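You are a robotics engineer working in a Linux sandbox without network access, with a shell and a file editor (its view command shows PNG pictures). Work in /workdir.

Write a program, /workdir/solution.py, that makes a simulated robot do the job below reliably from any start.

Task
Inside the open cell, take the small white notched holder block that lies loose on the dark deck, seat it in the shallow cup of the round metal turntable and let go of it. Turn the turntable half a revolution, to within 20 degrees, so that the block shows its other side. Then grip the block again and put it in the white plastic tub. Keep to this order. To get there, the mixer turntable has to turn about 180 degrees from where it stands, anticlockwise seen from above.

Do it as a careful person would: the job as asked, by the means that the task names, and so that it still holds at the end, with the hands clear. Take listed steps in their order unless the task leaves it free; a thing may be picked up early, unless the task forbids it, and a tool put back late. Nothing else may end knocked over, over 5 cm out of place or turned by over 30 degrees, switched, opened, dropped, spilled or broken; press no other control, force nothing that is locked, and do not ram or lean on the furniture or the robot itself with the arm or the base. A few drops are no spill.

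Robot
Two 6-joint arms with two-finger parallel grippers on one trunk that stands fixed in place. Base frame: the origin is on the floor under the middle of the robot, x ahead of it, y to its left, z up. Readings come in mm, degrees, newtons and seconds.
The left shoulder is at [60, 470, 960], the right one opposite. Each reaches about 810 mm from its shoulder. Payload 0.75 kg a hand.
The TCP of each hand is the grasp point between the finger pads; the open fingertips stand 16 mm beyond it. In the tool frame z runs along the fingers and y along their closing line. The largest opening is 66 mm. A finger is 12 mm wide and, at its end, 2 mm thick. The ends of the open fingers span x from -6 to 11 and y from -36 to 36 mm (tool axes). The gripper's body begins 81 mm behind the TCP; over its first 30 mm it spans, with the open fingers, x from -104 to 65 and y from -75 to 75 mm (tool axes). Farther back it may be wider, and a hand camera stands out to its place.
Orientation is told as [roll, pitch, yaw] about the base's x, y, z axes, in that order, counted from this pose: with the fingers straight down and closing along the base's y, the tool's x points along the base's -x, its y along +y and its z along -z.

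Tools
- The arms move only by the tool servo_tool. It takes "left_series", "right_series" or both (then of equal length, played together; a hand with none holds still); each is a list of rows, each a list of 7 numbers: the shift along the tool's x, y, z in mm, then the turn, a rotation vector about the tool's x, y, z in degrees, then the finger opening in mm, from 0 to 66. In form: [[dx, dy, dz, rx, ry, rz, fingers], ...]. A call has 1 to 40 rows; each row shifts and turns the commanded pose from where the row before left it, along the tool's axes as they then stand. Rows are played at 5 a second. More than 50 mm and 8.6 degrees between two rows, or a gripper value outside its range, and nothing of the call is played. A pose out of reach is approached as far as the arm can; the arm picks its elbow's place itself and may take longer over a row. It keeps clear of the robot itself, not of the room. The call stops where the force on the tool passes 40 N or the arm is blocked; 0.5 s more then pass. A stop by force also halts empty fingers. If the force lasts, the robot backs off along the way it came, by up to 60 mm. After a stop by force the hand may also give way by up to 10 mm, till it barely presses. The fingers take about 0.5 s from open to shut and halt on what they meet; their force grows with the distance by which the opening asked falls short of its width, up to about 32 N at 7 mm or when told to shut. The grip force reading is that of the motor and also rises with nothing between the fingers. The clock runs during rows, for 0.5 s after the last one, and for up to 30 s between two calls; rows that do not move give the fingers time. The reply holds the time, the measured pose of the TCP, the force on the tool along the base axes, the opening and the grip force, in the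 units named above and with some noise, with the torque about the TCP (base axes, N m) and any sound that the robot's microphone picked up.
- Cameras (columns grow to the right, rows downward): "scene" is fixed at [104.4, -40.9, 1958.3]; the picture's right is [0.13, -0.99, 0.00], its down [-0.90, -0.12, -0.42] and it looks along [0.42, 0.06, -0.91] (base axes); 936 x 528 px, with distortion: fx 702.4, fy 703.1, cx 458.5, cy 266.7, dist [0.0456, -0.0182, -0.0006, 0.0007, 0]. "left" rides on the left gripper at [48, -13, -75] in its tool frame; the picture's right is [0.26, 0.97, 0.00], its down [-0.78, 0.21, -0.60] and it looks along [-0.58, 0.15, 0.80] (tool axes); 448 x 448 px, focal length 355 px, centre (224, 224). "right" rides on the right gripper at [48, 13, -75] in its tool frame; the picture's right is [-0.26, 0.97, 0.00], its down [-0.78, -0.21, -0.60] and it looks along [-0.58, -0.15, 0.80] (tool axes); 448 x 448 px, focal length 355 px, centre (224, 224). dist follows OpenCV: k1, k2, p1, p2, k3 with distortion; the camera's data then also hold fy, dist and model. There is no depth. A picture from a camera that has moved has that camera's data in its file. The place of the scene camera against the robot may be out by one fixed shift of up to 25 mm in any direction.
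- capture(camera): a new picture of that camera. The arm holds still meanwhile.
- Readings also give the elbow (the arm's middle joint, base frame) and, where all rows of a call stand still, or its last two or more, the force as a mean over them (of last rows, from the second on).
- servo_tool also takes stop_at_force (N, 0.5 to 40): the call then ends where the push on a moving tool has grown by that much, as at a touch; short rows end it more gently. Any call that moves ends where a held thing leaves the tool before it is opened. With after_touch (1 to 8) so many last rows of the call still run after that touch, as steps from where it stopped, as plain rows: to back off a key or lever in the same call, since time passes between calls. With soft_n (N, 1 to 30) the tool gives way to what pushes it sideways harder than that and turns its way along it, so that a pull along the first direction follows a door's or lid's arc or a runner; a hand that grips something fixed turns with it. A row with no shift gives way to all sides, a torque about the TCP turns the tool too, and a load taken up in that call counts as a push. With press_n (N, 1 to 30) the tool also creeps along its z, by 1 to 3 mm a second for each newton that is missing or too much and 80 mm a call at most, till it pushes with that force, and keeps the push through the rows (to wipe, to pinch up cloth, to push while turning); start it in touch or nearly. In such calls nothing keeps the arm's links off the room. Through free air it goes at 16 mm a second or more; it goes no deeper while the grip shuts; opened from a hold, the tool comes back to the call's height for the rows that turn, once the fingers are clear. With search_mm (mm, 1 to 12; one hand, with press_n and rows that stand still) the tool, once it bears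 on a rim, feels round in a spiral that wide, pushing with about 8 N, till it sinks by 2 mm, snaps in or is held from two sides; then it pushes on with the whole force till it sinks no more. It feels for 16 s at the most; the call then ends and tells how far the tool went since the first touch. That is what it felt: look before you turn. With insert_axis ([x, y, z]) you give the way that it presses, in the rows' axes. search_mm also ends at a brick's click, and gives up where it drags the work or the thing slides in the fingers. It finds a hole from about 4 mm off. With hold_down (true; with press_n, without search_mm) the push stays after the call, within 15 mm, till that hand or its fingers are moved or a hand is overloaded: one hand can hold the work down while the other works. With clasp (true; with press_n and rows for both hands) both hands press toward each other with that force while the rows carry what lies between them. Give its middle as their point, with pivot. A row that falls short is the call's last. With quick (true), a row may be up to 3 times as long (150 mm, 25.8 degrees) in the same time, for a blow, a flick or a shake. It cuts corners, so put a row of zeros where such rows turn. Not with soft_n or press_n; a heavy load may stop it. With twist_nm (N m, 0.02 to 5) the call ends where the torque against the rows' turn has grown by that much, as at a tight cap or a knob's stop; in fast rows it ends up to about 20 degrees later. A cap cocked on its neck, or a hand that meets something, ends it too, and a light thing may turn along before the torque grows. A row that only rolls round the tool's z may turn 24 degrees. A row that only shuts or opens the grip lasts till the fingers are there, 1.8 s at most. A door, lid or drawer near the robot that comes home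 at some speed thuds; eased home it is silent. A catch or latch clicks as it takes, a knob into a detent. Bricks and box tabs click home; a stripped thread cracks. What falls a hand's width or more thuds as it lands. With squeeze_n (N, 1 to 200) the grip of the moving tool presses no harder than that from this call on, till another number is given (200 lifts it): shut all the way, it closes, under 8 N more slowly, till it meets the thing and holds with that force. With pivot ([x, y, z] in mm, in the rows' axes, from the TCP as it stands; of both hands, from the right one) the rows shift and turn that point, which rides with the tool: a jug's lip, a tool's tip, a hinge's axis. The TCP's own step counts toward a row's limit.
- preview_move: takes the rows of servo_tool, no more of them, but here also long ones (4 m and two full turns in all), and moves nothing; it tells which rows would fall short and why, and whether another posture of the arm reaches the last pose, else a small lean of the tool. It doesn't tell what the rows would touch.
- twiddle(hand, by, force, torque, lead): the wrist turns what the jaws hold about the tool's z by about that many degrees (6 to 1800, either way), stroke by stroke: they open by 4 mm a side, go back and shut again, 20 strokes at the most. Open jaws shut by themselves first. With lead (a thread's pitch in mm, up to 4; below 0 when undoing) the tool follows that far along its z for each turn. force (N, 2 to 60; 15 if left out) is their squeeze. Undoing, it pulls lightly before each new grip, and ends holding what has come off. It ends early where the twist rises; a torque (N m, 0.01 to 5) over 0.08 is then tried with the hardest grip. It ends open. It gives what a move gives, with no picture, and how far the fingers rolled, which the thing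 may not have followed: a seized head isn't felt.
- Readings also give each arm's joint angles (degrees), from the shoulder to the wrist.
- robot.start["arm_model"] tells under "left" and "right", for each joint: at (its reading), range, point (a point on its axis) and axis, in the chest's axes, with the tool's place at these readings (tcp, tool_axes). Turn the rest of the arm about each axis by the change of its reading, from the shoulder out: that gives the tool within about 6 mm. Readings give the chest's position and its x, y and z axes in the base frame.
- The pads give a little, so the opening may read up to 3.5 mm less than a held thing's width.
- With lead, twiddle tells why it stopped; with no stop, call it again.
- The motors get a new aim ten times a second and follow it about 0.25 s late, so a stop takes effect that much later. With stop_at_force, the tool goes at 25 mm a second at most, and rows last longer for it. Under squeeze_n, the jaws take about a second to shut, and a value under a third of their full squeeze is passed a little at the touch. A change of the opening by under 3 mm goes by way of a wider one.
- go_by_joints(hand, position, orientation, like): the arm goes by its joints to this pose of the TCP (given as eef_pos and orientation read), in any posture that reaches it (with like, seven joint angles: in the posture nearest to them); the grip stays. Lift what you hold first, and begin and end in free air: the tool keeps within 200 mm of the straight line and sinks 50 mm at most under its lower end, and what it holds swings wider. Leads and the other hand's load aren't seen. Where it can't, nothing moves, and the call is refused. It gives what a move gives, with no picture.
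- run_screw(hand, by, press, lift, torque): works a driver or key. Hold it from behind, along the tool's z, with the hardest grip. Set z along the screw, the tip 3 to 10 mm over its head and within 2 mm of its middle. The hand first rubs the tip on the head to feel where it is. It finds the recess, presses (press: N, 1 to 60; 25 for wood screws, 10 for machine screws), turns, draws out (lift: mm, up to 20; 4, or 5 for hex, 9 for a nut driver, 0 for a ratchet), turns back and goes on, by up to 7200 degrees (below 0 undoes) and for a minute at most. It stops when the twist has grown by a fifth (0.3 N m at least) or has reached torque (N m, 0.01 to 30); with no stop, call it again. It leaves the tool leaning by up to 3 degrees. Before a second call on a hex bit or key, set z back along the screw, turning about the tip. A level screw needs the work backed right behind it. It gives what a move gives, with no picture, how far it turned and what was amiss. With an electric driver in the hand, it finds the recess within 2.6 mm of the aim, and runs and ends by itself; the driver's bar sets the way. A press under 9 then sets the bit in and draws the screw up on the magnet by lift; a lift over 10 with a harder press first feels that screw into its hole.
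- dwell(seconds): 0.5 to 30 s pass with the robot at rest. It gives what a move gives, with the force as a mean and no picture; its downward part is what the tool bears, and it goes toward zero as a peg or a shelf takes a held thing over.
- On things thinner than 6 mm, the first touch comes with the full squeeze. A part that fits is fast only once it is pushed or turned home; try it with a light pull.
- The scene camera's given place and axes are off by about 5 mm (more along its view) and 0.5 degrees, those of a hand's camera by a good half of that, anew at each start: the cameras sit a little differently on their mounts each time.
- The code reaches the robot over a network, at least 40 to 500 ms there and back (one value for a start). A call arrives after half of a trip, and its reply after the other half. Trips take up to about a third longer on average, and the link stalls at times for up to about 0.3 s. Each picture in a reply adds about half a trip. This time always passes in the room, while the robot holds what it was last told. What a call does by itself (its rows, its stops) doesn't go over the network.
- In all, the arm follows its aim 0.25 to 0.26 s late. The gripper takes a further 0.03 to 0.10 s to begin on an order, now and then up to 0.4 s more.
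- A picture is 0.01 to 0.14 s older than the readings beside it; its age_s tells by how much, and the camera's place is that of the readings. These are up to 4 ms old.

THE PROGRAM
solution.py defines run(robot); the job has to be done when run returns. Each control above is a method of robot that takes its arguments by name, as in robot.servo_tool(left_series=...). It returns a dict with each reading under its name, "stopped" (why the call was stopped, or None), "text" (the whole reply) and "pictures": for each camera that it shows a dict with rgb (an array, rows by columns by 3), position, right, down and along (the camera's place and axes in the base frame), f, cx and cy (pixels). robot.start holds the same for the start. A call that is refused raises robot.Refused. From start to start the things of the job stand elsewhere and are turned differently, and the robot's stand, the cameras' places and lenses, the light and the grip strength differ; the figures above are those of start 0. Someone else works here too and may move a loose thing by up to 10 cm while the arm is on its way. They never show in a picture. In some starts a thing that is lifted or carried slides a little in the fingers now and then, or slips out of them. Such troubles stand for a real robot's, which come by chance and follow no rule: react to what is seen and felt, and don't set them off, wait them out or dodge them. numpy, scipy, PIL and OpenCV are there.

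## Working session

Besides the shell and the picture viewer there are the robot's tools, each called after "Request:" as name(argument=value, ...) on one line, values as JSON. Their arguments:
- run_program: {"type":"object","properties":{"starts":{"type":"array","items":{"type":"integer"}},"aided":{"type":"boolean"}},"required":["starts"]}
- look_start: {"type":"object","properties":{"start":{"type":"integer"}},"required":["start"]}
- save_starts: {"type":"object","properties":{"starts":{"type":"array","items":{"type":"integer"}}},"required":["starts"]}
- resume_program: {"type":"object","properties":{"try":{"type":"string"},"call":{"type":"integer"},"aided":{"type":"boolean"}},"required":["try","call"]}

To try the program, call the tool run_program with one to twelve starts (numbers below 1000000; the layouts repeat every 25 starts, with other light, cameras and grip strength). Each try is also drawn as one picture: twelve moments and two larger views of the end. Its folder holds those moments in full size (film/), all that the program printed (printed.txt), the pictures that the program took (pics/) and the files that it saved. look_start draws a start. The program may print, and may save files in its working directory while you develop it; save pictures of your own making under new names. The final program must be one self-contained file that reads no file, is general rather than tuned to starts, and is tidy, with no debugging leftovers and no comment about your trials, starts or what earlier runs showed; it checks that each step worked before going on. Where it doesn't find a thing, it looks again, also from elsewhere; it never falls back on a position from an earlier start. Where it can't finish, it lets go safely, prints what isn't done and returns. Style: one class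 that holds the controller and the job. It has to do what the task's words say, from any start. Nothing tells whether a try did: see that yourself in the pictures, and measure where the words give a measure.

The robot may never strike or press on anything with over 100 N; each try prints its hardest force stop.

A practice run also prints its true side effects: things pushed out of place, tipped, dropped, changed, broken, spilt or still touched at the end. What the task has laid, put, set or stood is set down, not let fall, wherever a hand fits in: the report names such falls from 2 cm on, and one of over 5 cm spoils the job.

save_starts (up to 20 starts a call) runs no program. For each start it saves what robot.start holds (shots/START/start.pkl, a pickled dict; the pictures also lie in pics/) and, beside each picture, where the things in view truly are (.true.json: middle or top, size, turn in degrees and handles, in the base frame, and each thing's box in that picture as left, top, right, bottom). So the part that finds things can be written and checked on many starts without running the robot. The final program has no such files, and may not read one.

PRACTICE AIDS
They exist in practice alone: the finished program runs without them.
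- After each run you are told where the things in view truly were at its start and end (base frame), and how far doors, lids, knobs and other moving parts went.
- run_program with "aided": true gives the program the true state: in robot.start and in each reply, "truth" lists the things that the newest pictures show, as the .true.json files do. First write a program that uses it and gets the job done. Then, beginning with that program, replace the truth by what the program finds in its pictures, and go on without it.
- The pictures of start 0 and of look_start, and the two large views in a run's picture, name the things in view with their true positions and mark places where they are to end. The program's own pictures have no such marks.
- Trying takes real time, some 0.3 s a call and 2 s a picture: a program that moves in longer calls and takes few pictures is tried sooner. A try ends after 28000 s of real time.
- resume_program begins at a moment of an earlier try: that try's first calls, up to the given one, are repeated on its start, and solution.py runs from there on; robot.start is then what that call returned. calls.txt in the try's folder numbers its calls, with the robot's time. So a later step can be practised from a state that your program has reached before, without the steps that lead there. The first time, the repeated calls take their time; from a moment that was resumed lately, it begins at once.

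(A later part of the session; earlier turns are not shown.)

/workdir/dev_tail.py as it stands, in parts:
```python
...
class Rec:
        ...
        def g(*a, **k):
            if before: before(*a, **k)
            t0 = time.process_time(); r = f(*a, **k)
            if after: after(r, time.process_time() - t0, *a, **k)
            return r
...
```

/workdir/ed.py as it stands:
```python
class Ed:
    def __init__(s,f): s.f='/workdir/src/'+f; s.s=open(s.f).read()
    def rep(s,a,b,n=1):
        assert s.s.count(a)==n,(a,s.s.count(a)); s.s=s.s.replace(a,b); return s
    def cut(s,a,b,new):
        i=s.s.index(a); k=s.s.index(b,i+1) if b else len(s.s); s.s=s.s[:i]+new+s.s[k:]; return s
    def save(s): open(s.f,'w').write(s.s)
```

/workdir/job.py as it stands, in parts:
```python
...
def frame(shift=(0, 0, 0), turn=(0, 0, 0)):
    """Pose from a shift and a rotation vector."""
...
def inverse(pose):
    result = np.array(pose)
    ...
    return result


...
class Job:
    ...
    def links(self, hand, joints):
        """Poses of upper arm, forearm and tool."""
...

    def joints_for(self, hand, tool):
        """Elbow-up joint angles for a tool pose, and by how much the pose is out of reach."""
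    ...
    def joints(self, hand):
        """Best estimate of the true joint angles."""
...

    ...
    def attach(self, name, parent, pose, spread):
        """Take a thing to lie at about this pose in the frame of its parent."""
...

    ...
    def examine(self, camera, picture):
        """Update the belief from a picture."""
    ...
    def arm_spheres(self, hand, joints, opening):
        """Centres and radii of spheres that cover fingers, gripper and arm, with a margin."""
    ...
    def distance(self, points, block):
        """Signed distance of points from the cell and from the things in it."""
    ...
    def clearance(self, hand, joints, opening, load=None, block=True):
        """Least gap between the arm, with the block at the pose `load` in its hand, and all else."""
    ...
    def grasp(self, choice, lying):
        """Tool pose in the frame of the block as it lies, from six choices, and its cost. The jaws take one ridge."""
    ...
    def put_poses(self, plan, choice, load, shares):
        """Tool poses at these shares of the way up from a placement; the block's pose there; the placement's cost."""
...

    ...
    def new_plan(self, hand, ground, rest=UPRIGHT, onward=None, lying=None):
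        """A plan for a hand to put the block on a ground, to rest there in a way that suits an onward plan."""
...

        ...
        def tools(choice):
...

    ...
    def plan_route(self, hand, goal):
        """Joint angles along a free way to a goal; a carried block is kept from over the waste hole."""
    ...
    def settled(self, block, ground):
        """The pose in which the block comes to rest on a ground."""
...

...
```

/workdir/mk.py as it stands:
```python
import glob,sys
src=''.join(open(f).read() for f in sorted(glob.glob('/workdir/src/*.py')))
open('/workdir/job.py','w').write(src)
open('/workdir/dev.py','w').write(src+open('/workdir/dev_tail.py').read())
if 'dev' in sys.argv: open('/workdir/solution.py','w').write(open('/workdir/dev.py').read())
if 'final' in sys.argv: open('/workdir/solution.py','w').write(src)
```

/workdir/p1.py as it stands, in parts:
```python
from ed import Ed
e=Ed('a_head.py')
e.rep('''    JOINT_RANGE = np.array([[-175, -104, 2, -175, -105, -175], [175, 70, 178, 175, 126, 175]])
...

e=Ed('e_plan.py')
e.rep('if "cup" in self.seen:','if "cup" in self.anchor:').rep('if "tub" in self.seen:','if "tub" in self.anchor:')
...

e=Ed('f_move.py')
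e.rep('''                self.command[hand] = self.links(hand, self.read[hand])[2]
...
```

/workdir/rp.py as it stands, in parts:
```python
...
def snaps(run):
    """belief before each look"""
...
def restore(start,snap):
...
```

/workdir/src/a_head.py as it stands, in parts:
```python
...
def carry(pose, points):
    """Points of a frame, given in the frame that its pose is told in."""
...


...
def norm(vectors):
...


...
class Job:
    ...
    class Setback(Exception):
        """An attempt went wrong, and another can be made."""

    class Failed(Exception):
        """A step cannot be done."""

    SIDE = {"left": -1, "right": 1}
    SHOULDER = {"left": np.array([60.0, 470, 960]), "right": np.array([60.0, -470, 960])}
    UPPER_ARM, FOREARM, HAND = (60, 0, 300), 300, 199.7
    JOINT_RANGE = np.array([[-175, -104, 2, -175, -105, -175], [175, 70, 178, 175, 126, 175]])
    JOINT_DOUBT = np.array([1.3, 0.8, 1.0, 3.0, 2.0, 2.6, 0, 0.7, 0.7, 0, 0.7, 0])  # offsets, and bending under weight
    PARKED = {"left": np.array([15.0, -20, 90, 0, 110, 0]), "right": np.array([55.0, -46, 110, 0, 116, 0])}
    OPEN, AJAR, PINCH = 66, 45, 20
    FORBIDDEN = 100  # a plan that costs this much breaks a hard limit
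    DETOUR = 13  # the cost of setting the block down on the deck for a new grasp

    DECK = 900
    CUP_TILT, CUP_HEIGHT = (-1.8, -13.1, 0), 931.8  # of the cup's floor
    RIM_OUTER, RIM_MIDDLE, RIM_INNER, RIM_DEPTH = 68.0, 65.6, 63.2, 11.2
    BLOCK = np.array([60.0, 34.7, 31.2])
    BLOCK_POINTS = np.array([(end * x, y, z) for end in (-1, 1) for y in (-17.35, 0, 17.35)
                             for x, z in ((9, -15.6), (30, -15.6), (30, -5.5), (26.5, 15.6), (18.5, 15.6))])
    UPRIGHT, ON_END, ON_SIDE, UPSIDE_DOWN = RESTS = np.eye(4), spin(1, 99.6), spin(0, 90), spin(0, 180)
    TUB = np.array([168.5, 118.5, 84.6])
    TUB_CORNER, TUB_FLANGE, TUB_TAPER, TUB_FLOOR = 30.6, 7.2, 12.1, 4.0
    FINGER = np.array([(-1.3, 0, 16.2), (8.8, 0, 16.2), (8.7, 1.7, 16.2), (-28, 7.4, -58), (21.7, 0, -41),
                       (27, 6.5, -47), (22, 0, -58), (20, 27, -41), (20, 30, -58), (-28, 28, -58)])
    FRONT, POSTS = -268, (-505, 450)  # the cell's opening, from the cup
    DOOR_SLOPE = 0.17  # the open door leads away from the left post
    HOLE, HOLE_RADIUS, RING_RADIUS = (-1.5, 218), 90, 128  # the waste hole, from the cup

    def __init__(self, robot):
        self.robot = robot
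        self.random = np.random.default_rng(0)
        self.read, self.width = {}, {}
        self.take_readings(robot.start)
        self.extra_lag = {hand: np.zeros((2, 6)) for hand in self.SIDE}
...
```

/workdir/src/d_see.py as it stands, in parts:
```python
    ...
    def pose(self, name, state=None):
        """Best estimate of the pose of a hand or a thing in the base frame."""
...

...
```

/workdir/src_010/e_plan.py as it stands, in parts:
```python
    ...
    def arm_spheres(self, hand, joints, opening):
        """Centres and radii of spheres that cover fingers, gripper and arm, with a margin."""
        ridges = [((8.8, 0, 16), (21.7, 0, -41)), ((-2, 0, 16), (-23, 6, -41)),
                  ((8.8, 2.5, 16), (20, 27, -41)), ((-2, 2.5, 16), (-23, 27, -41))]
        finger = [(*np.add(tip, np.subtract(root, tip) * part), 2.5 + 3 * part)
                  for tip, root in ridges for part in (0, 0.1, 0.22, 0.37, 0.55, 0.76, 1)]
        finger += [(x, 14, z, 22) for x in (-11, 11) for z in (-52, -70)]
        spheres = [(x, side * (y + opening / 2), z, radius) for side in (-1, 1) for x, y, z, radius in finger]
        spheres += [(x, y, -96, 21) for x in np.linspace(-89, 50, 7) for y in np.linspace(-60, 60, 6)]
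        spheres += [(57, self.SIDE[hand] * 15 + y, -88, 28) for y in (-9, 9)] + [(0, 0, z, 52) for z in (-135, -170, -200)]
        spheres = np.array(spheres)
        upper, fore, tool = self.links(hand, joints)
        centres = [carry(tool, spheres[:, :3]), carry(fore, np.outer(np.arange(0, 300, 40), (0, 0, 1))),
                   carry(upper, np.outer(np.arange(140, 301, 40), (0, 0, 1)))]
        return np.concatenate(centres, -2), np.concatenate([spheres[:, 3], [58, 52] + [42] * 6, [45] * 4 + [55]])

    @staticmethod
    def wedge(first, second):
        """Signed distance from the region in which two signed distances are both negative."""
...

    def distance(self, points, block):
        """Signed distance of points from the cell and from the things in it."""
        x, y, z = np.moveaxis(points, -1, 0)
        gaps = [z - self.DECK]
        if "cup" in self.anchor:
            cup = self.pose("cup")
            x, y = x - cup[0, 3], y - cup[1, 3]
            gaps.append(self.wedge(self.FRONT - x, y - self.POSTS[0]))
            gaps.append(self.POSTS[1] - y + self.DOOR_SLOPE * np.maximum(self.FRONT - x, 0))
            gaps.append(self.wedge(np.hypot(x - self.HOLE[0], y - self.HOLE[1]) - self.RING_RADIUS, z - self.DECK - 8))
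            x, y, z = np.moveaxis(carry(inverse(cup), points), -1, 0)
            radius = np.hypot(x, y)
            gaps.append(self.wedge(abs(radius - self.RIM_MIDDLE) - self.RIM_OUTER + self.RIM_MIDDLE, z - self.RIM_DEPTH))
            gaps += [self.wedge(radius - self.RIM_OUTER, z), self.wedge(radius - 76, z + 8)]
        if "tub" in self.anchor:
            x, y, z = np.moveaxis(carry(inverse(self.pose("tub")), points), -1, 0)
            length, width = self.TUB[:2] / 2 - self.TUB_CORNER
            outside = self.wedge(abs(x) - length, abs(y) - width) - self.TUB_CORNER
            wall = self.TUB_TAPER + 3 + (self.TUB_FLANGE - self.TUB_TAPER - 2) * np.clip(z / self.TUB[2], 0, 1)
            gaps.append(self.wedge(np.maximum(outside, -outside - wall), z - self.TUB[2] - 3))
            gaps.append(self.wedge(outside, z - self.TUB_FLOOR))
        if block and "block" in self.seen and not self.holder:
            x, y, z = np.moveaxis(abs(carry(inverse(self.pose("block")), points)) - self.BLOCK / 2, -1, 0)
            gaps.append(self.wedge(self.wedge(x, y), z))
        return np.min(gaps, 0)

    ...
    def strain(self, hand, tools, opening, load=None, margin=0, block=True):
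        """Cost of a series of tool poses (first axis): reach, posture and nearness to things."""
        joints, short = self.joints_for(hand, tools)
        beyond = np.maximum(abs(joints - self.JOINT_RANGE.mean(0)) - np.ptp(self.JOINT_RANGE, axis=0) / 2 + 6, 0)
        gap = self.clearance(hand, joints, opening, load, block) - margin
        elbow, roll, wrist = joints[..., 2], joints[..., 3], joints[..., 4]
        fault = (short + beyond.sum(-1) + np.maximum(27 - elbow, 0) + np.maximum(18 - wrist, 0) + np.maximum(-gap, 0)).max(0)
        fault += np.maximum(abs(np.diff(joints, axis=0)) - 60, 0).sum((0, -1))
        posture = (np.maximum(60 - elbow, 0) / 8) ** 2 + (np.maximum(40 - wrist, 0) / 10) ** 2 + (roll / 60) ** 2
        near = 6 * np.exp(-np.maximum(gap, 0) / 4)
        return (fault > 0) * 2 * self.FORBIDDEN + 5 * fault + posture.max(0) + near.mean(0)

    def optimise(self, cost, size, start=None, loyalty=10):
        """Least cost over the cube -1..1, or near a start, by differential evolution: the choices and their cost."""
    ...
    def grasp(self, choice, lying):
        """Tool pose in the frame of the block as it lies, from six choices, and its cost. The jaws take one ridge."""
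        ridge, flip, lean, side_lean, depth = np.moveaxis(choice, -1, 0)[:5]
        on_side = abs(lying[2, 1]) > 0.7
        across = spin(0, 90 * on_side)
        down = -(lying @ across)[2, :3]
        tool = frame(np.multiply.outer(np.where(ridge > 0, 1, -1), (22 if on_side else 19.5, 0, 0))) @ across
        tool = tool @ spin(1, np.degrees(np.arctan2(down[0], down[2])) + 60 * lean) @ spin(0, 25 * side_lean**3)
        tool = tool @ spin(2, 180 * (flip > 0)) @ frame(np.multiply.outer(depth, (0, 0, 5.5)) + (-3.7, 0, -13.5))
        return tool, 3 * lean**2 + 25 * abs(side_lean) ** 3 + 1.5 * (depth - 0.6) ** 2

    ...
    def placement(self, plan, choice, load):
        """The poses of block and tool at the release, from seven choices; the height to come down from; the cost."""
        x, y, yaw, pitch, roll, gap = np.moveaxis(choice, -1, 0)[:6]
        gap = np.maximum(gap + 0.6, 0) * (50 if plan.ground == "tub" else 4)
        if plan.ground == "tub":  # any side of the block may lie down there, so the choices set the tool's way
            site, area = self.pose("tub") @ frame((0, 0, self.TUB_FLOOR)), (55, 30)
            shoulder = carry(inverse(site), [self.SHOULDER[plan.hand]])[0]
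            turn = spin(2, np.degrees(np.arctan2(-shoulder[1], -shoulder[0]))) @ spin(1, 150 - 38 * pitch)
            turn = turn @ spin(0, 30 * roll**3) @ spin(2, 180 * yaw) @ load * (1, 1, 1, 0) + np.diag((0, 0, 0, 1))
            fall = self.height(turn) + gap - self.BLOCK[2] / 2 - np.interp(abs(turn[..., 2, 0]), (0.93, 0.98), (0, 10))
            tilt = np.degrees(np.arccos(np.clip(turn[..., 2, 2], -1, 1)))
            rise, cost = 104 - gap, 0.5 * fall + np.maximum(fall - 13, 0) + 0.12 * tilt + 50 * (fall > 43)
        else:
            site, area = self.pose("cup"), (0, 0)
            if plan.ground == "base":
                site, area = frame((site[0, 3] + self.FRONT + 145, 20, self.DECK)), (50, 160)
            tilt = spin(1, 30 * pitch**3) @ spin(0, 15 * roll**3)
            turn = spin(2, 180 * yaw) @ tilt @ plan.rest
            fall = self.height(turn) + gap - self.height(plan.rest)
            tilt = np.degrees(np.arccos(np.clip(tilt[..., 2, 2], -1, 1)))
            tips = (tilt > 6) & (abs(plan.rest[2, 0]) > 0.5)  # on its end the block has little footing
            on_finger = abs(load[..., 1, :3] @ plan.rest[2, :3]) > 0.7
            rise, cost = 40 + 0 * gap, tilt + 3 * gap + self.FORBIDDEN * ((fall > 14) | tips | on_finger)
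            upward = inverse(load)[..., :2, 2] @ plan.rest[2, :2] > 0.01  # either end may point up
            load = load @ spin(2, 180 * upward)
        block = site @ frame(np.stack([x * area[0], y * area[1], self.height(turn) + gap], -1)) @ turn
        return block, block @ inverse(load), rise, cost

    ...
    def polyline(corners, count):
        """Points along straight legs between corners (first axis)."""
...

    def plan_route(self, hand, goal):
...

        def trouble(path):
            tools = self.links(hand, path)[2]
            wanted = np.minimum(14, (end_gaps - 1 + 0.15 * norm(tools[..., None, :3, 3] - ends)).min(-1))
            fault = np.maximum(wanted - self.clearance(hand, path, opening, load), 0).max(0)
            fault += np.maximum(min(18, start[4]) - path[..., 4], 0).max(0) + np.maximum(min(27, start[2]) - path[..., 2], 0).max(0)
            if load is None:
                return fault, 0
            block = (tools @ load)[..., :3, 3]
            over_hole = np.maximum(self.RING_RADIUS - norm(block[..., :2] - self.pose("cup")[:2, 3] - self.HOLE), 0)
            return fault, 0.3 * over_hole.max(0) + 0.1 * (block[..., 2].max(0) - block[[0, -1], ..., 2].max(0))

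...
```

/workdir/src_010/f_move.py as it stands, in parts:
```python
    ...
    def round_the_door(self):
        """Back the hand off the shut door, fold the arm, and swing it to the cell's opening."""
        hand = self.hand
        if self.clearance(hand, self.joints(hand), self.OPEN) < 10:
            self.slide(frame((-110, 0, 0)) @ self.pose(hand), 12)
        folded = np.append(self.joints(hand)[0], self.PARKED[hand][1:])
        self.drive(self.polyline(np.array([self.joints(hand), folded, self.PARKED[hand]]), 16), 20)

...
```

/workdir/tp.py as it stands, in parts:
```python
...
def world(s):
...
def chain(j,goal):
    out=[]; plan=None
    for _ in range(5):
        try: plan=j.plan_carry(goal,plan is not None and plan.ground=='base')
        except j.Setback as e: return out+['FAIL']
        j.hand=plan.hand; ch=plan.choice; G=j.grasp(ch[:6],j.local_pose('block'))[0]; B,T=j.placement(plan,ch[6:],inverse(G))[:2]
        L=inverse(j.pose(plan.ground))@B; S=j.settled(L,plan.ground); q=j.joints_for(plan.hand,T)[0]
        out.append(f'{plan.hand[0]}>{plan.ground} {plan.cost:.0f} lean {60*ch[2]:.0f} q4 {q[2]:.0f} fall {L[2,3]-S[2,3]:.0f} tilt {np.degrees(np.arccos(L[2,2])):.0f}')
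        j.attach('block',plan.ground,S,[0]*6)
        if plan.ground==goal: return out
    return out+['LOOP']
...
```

View /tmp/a.png

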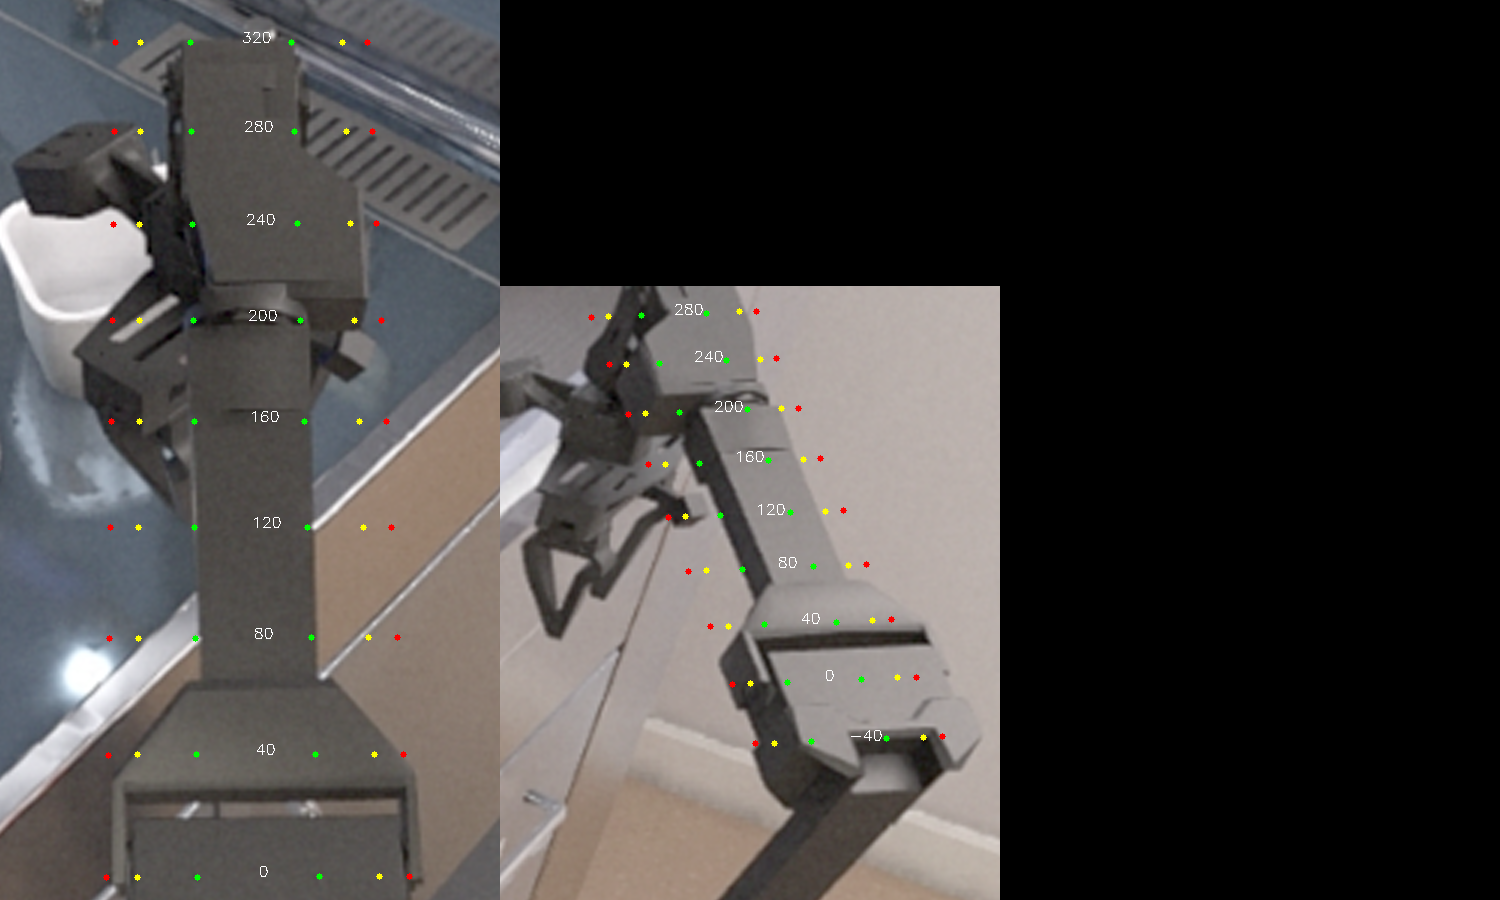

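```bash
cd /workdir; python3 - <<'E'
from ed import Ed
e=Ed('a_head.py')
e.rep("    FRONT, POSTS = -268, (-505, 450)  # the cell's opening, from the cup\n","    FRONT, POSTS = -251, (-505, 450)  # the cell's opening, from the cup\n    HANDLE = (-270, -520, 1265)  # the shut door's handle lies behind, to the right of and above this\n")
e.save()
e=Ed('e_plan.py')
e.cut('        spheres += [(57,','    @staticmethod\n    def wedge','''        spheres += [(57, self.SIDE[hand] * 15 + y, -88, 28) for y in (-9, 9)]
        spheres += [(0, 0, z, 52) for z in (-135, -170, -200)]
        forearm = [(0, 58), (30, 57), (65, 33), (90, 29), (115, 29), (140, 29), (165, 29), (190, 30), (230, 54)]
        upper_arm = [(140, 35), (175, 35), (210, 35), (245, 40), (300, 58)]
        parts = [np.array(spheres)] + [np.pad(link, ((0, 0), (2, 0))) for link in (forearm, upper_arm)]
        centres = [carry(pose, part[:, :3]) for pose, part in zip(self.links(hand, joints)[::-1], parts)]
        return np.concatenate(centres, -2), np.vstack(parts)[:, 3]

''')
e.rep('''            gaps.append(self.wedge(self.FRONT - x, y - self.POSTS[0]))
''','''            gaps.append(self.wedge(self.FRONT - x, y - self.POSTS[0]))
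            gaps.append(self.wedge(self.wedge(self.HANDLE[0] - x, y - self.HANDLE[1]), self.HANDLE[2] - z))
''')
e.rep("self.FRONT + 145","self.FRONT + 128")
e.rep("1.5 * (depth - 0.6) ** 2","6 * (depth - 0.6) ** 2")
e.rep("0.5 * fall + np.maximum(fall - 13, 0)","0.3 * fall + 1.5 * np.maximum(fall - 15, 0)")
e.save()
e=Ed('f_move.py')
e.rep("self.OPEN) < 10:","self.OPEN) < 28:")
e.save()
E
sed -i "s/lean {60\*ch\[2\]:.0f} q4/lean {60*ch[2]:.0f} dep {ch[4]:.1f} q4/" tp.py
python3 mk.py >/dev/null; (timeout 570 python3 tp.py n 13 0 2 4 6 8 10 12 14 16 18 20 > /tmp/e1.txt 2>&1 & timeout 570 python3 tp.py n 23 1 3 5 7 9 11 15 17 19 21 22 24 > /tmp/e2.txt 2>&1; wait); cat /tmp/e1.txt /tmp/e2.txt | sed 's/l>cup \([0-9]*\)[^|]*|/cup \1 |/'
```

```text
13 cup 2 | l>base 3 lean -6 dep 0.6 q4 66 fall 0 tilt 0 | r>tub 56 lean -40 dep 0.0 q4 54 fall 30 tilt 97 44s
0 cup 2 | l>base 7 lean 30 dep 0.5 q4 53 fall 0 tilt 0 | r>tub 9 lean 6 dep 0.6 q4 61 fall 7 tilt 21 80s
2 cup 2 | l>base 3 lean -6 dep 0.6 q4 66 fall 0 tilt 0 | r>tub 15 lean -45 dep 0.5 q4 73 fall 4 tilt 79 78s
4 cup 2 | l>tub 19 lean -31 dep 0.5 q4 56 fall 9 tilt 77 42s
6 cup 2 | l>tub 26 lean -23 dep 0.2 q4 43 fall 5 tilt 55 64s
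8 cup 2 | l>base 9 lean -21 dep 0.6 q4 68 fall 2 tilt 3 | r>tub 4 lean 8 dep 0.5 q4 78 fall 0 tilt 0 77s
10 cup 3 | l>base 4 lean -27 dep 0.6 q4 60 fall 0 tilt 0 | r>tub 16 lean -43 dep 0.5 q4 59 fall 4 tilt 79 56s
12 cup 4 | l>base 3 lean -21 dep 0.6 q4 64 fall 0 tilt 0 | r>tub 30 lean 37 dep 0.0 q4 37 fall 13 tilt 86 55s
14 cup 4 | l>base 6 lean 29 dep 0.6 q4 53 fall 0 tilt 0 | r>tub 3 lean 19 dep 0.6 q4 76 fall 0 tilt 0 38s
23 cup 6 | l>base 10 lean 40 dep 0.5 q4 50 fall 0 tilt 0 | r>tub 29 lean 43 dep -0.0 q4 42 fall 13 tilt 90 44s
1 cup 4 | l>tub 17 lean 26 dep 0.5 q4 55 fall 6 tilt 75 39s
3 cup 2 | l>tub 9 lean -11 dep 0.4 q4 66 fall 12 tilt 24 28s
5 cup 2 | l>tub 11 lean 16 dep 0.3 q4 62 fall 15 tilt 21 28s
7 cup 2 | l>tub 19 lean -24 dep 0.4 q4 47 fall 10 tilt 77 39s
9 cup 2 | l>base 18 lean -22 dep 0.6 q4 60 fall 4 tilt 11 | r>tub 14 lean -8 dep 0.6 q4 65 fall 1 tilt 2 70s
11 cup 3 | l>base 7 lean -27 dep 0.5 q4 52 fall 0 tilt 0 | r>tub 11 lean -21 dep 0.5 q4 57 fall 13 tilt 30 79s
15 cup 2 | l>base 16 lean -4 dep 0.6 q4 64 fall 5 tilt 10 | r>tub 6 lean 21 dep 0.6 q4 73 fall 6 tilt 11 82s
17 cup 5 | l>base 3 lean -20 dep 0.6 q4 65 fall 0 tilt 0 | r>tub 16 lean -36 dep 0.4 q4 56 fall 9 tilt 79 73s
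19 cup 2 | l>tub 24 lean -35 dep 0.1 q4 54 fall 7 tilt 79 22s
21 cup 2 | l>tub 16 lean -45 dep 0.5 q4 68 fall 4 tilt 78 22s
```

```bash
cd /workdir
cat > t13.py <<'E'
from tp import *
s=int(sys.argv[1]); j=world(s)
for hand in sys.argv[2:]:
  for seed in range(3):
    j.random=np.random.default_rng(seed); p=j.new_plan(hand,'tub',lying=j.UPRIGHT); ch=p.choice
    G,gc=j.grasp(ch[:6],j.UPRIGHT); L=inverse(G); tools,B,pc=j.put_poses(p,ch[6:],L,np.linspace(0,1,6)); q=j.joints_for(hand,tools)[0]
    S=j.settled(inverse(j.pose('tub'))@B,'tub'); c,r=j.arm_spheres(hand,q,j.AJAR); g=j.distance(c,False)-r
    print(hand,'cost %.0f grasp %.0f put %.0f'%(p.cost,gc,pc),(ch*100).round(),'q',q[0].round(),'fall %.0f'%((inverse(j.pose('tub'))@B)[2,3]-S[2,3]))
    print('   gaps fingers',g[:,:64].min(1).round(),'body',g[:,64:111].min(1).round(),'arm',g[:,111:].min(1).round(),g[:,111:].argmin(1),'block',(j.distance(carry(tools@L,j.BLOCK_POINTS),False).min(1)).round())
E
timeout 500 python3 t13.py 13 right
```

```text
right cost 54 grasp 2 put 48 [ 75. -32.  49.   6.  12. -85. -49. -34.   4.  81.  76.  -3. -49.] q [ 36.  45.  53. -44.  29.  51.] fall 30
   gaps fingers [-4.  8. 23. 36. 50. 64.] body [34. 39. 46. 56. 68. 80.] arm [ 1.  4.  7. 10. 14. 17.] [1 1 1 1 1 1] block [19. 17. 14. 11. 11. 24.]
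right cost 62 grasp 2 put 55 [-99. -76. -61.   6.  16.  86. -54. -68. -97.  67.  64.   6. -61.] q [  35.   42.   55.  -27.   31. -147.] fall 34
   gaps fingers [-4.  8. 22. 35. 49. 62.] body [50. 64. 75. 85. 94. 93.] arm [ 1.  3.  6.  8. 11. 12.] [1 1 1 1 1 1] block [12. 10.  9.  8. 10. 23.]
right cost 56 grasp 2 put 48 [-44.  34. -67.   7.  17. -44. -32. -64.   4.  69.  77.  -2. -66.] q [ 36.  43.  54. -38.  34.  44.] fall 30
   gaps fingers [-4.  8. 22. 36. 49. 63.] body [43. 48. 55. 64. 74. 86.] arm [ 1.  4.  6.  8. 10. 11.] [1 1 1 1 1 1] block [11. 11. 11.  9. 11. 23.]
```

```bash
cd /workdir; python3 - <<'E'
from ed import Ed
Ed('e_plan.py').rep("(0, 58), (30, 57), (65, 33)","(0, 58), (20, 58), (65, 33)").save()
E
python3 mk.py >/dev/null; tail -22 runs/010_start13/log.txt | cut -c1-200
cat > /tmp/q.py <<'E'
import sys; sys.path.insert(0,'/workdir')
from rp import *
import job,time
np.set_printoptions(linewidth=200,suppress=True,precision=1)
start,S=snaps('010_start13')
for i,c,p,snap in S:
    if i in (154,160,162,165,166,171):
        j=restore(start,snap); j.examine(c,p); j.holder=None; j.attach('block','base',job.frame((597,-46,916)),[0]*6); j.width['right']=66
        t=time.process_time()
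        try: r=j.plan_route('right',j.PARKED['right']); r='ok %s'%j.clearance('right',r,66)[::4]
        except j.Setback as e: r=e
        print(i,j.joints('right'),j.clearance('right',j.joints('right'),66),r,'%.0fs'%(time.process_time()-t))
E
python3 /tmp/q.py
```

```text
  475 #162   look right | block 0.72/1.0/1 tub 0.88/0.4/3 | block@right [-18.4   2.   51.2] yaw 174 tilt 88 missed []
  475 #162 RECOVER the tub has moved
  478 #163   drive r 7 q [  41.   38.   42.  -31.   56. -137.] dq [-0.1 -0.2  0.3  0.3  0.2  0.4] d [-0.8 -1.  -1.1] at [ 616.  -99. 1087.] F [6. 5. 1.] w 31.1
  478 #163 LOCATE tub
  482 #164   drive r 16 q [  47.   29.   58.  -45.   47. -169.] dq [-0.   0.3 -0.5  0.7  0.5 -0.5] d [ 0.1  0.6 -2.1] at [ 572.  -70. 1112.] F [ 2.  5. -2.] w 30.8
  482 #165   look right | block 0.68/0.8/3 tub 0.62/0.4/1 | block@right [-9.3  1.8 41.5] yaw 171 tilt 88 missed []
  482 #165 PUT ('right', 'tub', 61)
  482 #166   look right | block 0.71/0.8/1 tub 0.61/0.4/0 | block@right [-9.3  1.7 41.4] yaw 171 tilt 87 missed []
  482 #166   plan_put ('right', 'tub', array([0., 0., 1.]), '') cost 66.7 [ 62  34 -91  59  83 -12 -30] 0s
  485 #167   STOP stopped in row 5 (right hand): the held thing left the tool; the commanded pose is now the measured one
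  485 #167 RECOVER the block has slipped out of the fingers
  487 #168   grip 45 45.6 0.0
  488 #169   grip 66 65.6 0.1
  488 #169 LOCATE block True
  491 #170   drive r 22 q [  49.   31.   59.  -41.   47. -167.] dq [ 0.1 -0.1 -0.3 -0.4 -0.2 -0.3] d [0.3 1.1 4.6] at [ 555.  -47. 1074.] F [ 4.  4. -4.] w 65.6
  491 #171   look right | tub 0.86/0.7/8 |  missed ['block']
  491 #171   search block (True,) block 0.71/1.0/0 block@tub [28.9 25.5 32.4] yaw -76 tilt 97 12s
  491 #171   grip 66 65.6 None
  491 #171 PARK
  491 #171 RECOVER no free way for the arm
  491 #171 RECOVER no free way for the arm
  491 #171 RECOVER no free way for the arm
154 [  41.1   37.8   51.6  -42.7   45.6 -127.3] 32.43212957514096 no free way for the arm 20s
160 [  41.    38.2   42.8  -31.3   54.7 -139.3] 31.32010475155863 no free way for the arm 22s
162 [  40.1   40.6   47.8  -35.3   46.2 -132.8] 22.94039760992476 ok [22.9 43.1 49.5 56.1 49.  42.9 29.2 25.4 15.3 31.9 59.2 67.5 86.1] 3s
165 [  47.1   29.5   57.6  -45.1   46.9 -169.4] 71.17812907315832 ok [71.2 78.2 80.  70.9 57.4 28.8 18.6 19.9 17.9 30.9 63.4 71.9 86.1] 3s
166 [  47.1   29.5   57.6  -45.1   46.9 -169.4] 71.09991367264843 ok [71.1 77.7 78.8 68.5 55.2 27.6 17.9 20.  18.  30.7 63.4 72.1 86.1] 3s
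171 [  48.9   31.2   59.1  -40.9   46.7 -167.4] 73.06828902395247 ok [73.1 84.4 88.2 79.7 67.6 36.  23.2 21.6 16.8 30.3 63.1 71.9 86.1] 3s
```

```bash
cd /workdir; python3 - <<'E'
from ed import Ed
e=Ed('e_plan.py')
e.cut('        def trouble(path):',None,'''        def path(choice, count):
            corners = np.linspace(start, goal, 4)[:, None] + np.zeros((len(choice), 1))
            corners[1:3] += np.swapaxes(choice.reshape(-1, 2, 6), 0, 1) * (25, 45, 45, 40, 40, 40)
            return self.polyline(np.clip(corners, *(self.JOINT_RANGE + [[3], [-3]])), count)

        def trouble(joints, margin):
            tools = self.links(hand, joints)[2]
            wanted = np.minimum(margin, (end_gaps - 1 + 0.15 * norm(tools[..., None, :3, 3] - ends)).min(-1))
            fault = np.maximum(wanted - self.clearance(hand, joints, opening, load), 0).max(0)
            fault += np.maximum(np.minimum(self.LEAST_BENDS, start[[2, 4]]) - joints[..., [2, 4]], 0).max(0).sum(-1)
            if load is None:
                return fault, 0
            block = (tools @ load)[..., :3, 3]
            over_hole = np.maximum(self.RING_RADIUS - norm(block[..., :2] - self.pose("cup")[:2, 3] - self.HOLE), 0)
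            return fault, 0.3 * over_hole.max(0) + 0.1 * (block[..., 2].max(0) - block[[0, -1], ..., 2].max(0))

        def cost(count, choice):
            fault, risk = trouble(path(choice, count), 22)
            return 5 * fault + risk + 3 * norm(choice)

        straight = np.zeros(12)
        for count, first in ((0, straight), (7, straight), (10, None), (16, None)):
            choice = self.optimise(partial(cost, count), 12, first, loyalty=0)[0] if count else straight
            joints = path(choice[None], 16)[:, 0]
            fault, risk = trouble(joints, 14)
            if fault < 2.5 and (risk < 5 or first is None):
                return joints
        raise self.Setback("no free way for the arm")
''')
e.rep('''        fault = (short + beyond.sum(-1) + np.maximum(27 - elbow, 0) + np.maximum(18 - wrist, 0) + np.maximum(-gap, 0)).max(0)
''','''        stretched = np.maximum(self.LEAST_BENDS - joints[..., [2, 4]], 0)
        fault = (short + beyond.sum(-1) + stretched.sum(-1) + np.maximum(-gap, 0)).max(0)
''')
e.save()
e=Ed('a_head.py')
e.rep('''    JOINT_DOUBT =''','''    LEAST_BENDS = np.array([27, 18])  # of elbow and wrist
    JOINT_DOUBT =''').save()
E
python3 mk.py >/dev/null; python3 /tmp/q.py
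```

```text
154 [  41.1   37.8   51.6  -42.7   45.6 -127.3] 32.43212957514096 ok [32.4 48.9 54.1 54.7 41.9 32.4 23.8 32.1 24.1 37.7 62.5 69.  86.3] 2s
160 [  41.    38.2   42.8  -31.3   54.7 -139.3] 31.32010475155863 ok [31.3 47.4 52.4 54.7 42.8 35.2 26.6 32.6 25.3 37.1 64.8 71.  86.3] 2s
162 [  40.1   40.6   47.8  -35.3   46.2 -132.8] 22.94039760992476 ok [22.9 42.2 47.6 53.4 44.6 41.9 30.3 31.5 23.7 37.5 63.2 69.2 86.1] 2s
165 [  47.1   29.5   57.6  -45.1   46.9 -169.4] 71.17812907315832 ok [71.2 77.8 80.3 73.  65.  37.2 27.7 28.4 28.7 34.9 67.6 74.8 86.1] 2s
166 [  47.1   29.5   57.6  -45.1   46.9 -169.4] 71.09991367264843 ok [71.1 79.4 82.7 75.7 65.9 36.5 26.7 28.3 26.4 37.1 68.3 74.5 86.1] 2s
171 [  48.9   31.2   59.1  -40.9   46.7 -167.4] 73.06828902395247 ok [73.1 84.2 89.3 82.9 74.9 43.5 30.9 30.3 24.5 37.3 68.  74.1 86.1] 1s
```

```bash
cd /workdir; python3 mk.py dev
```

```text
(no output)
```

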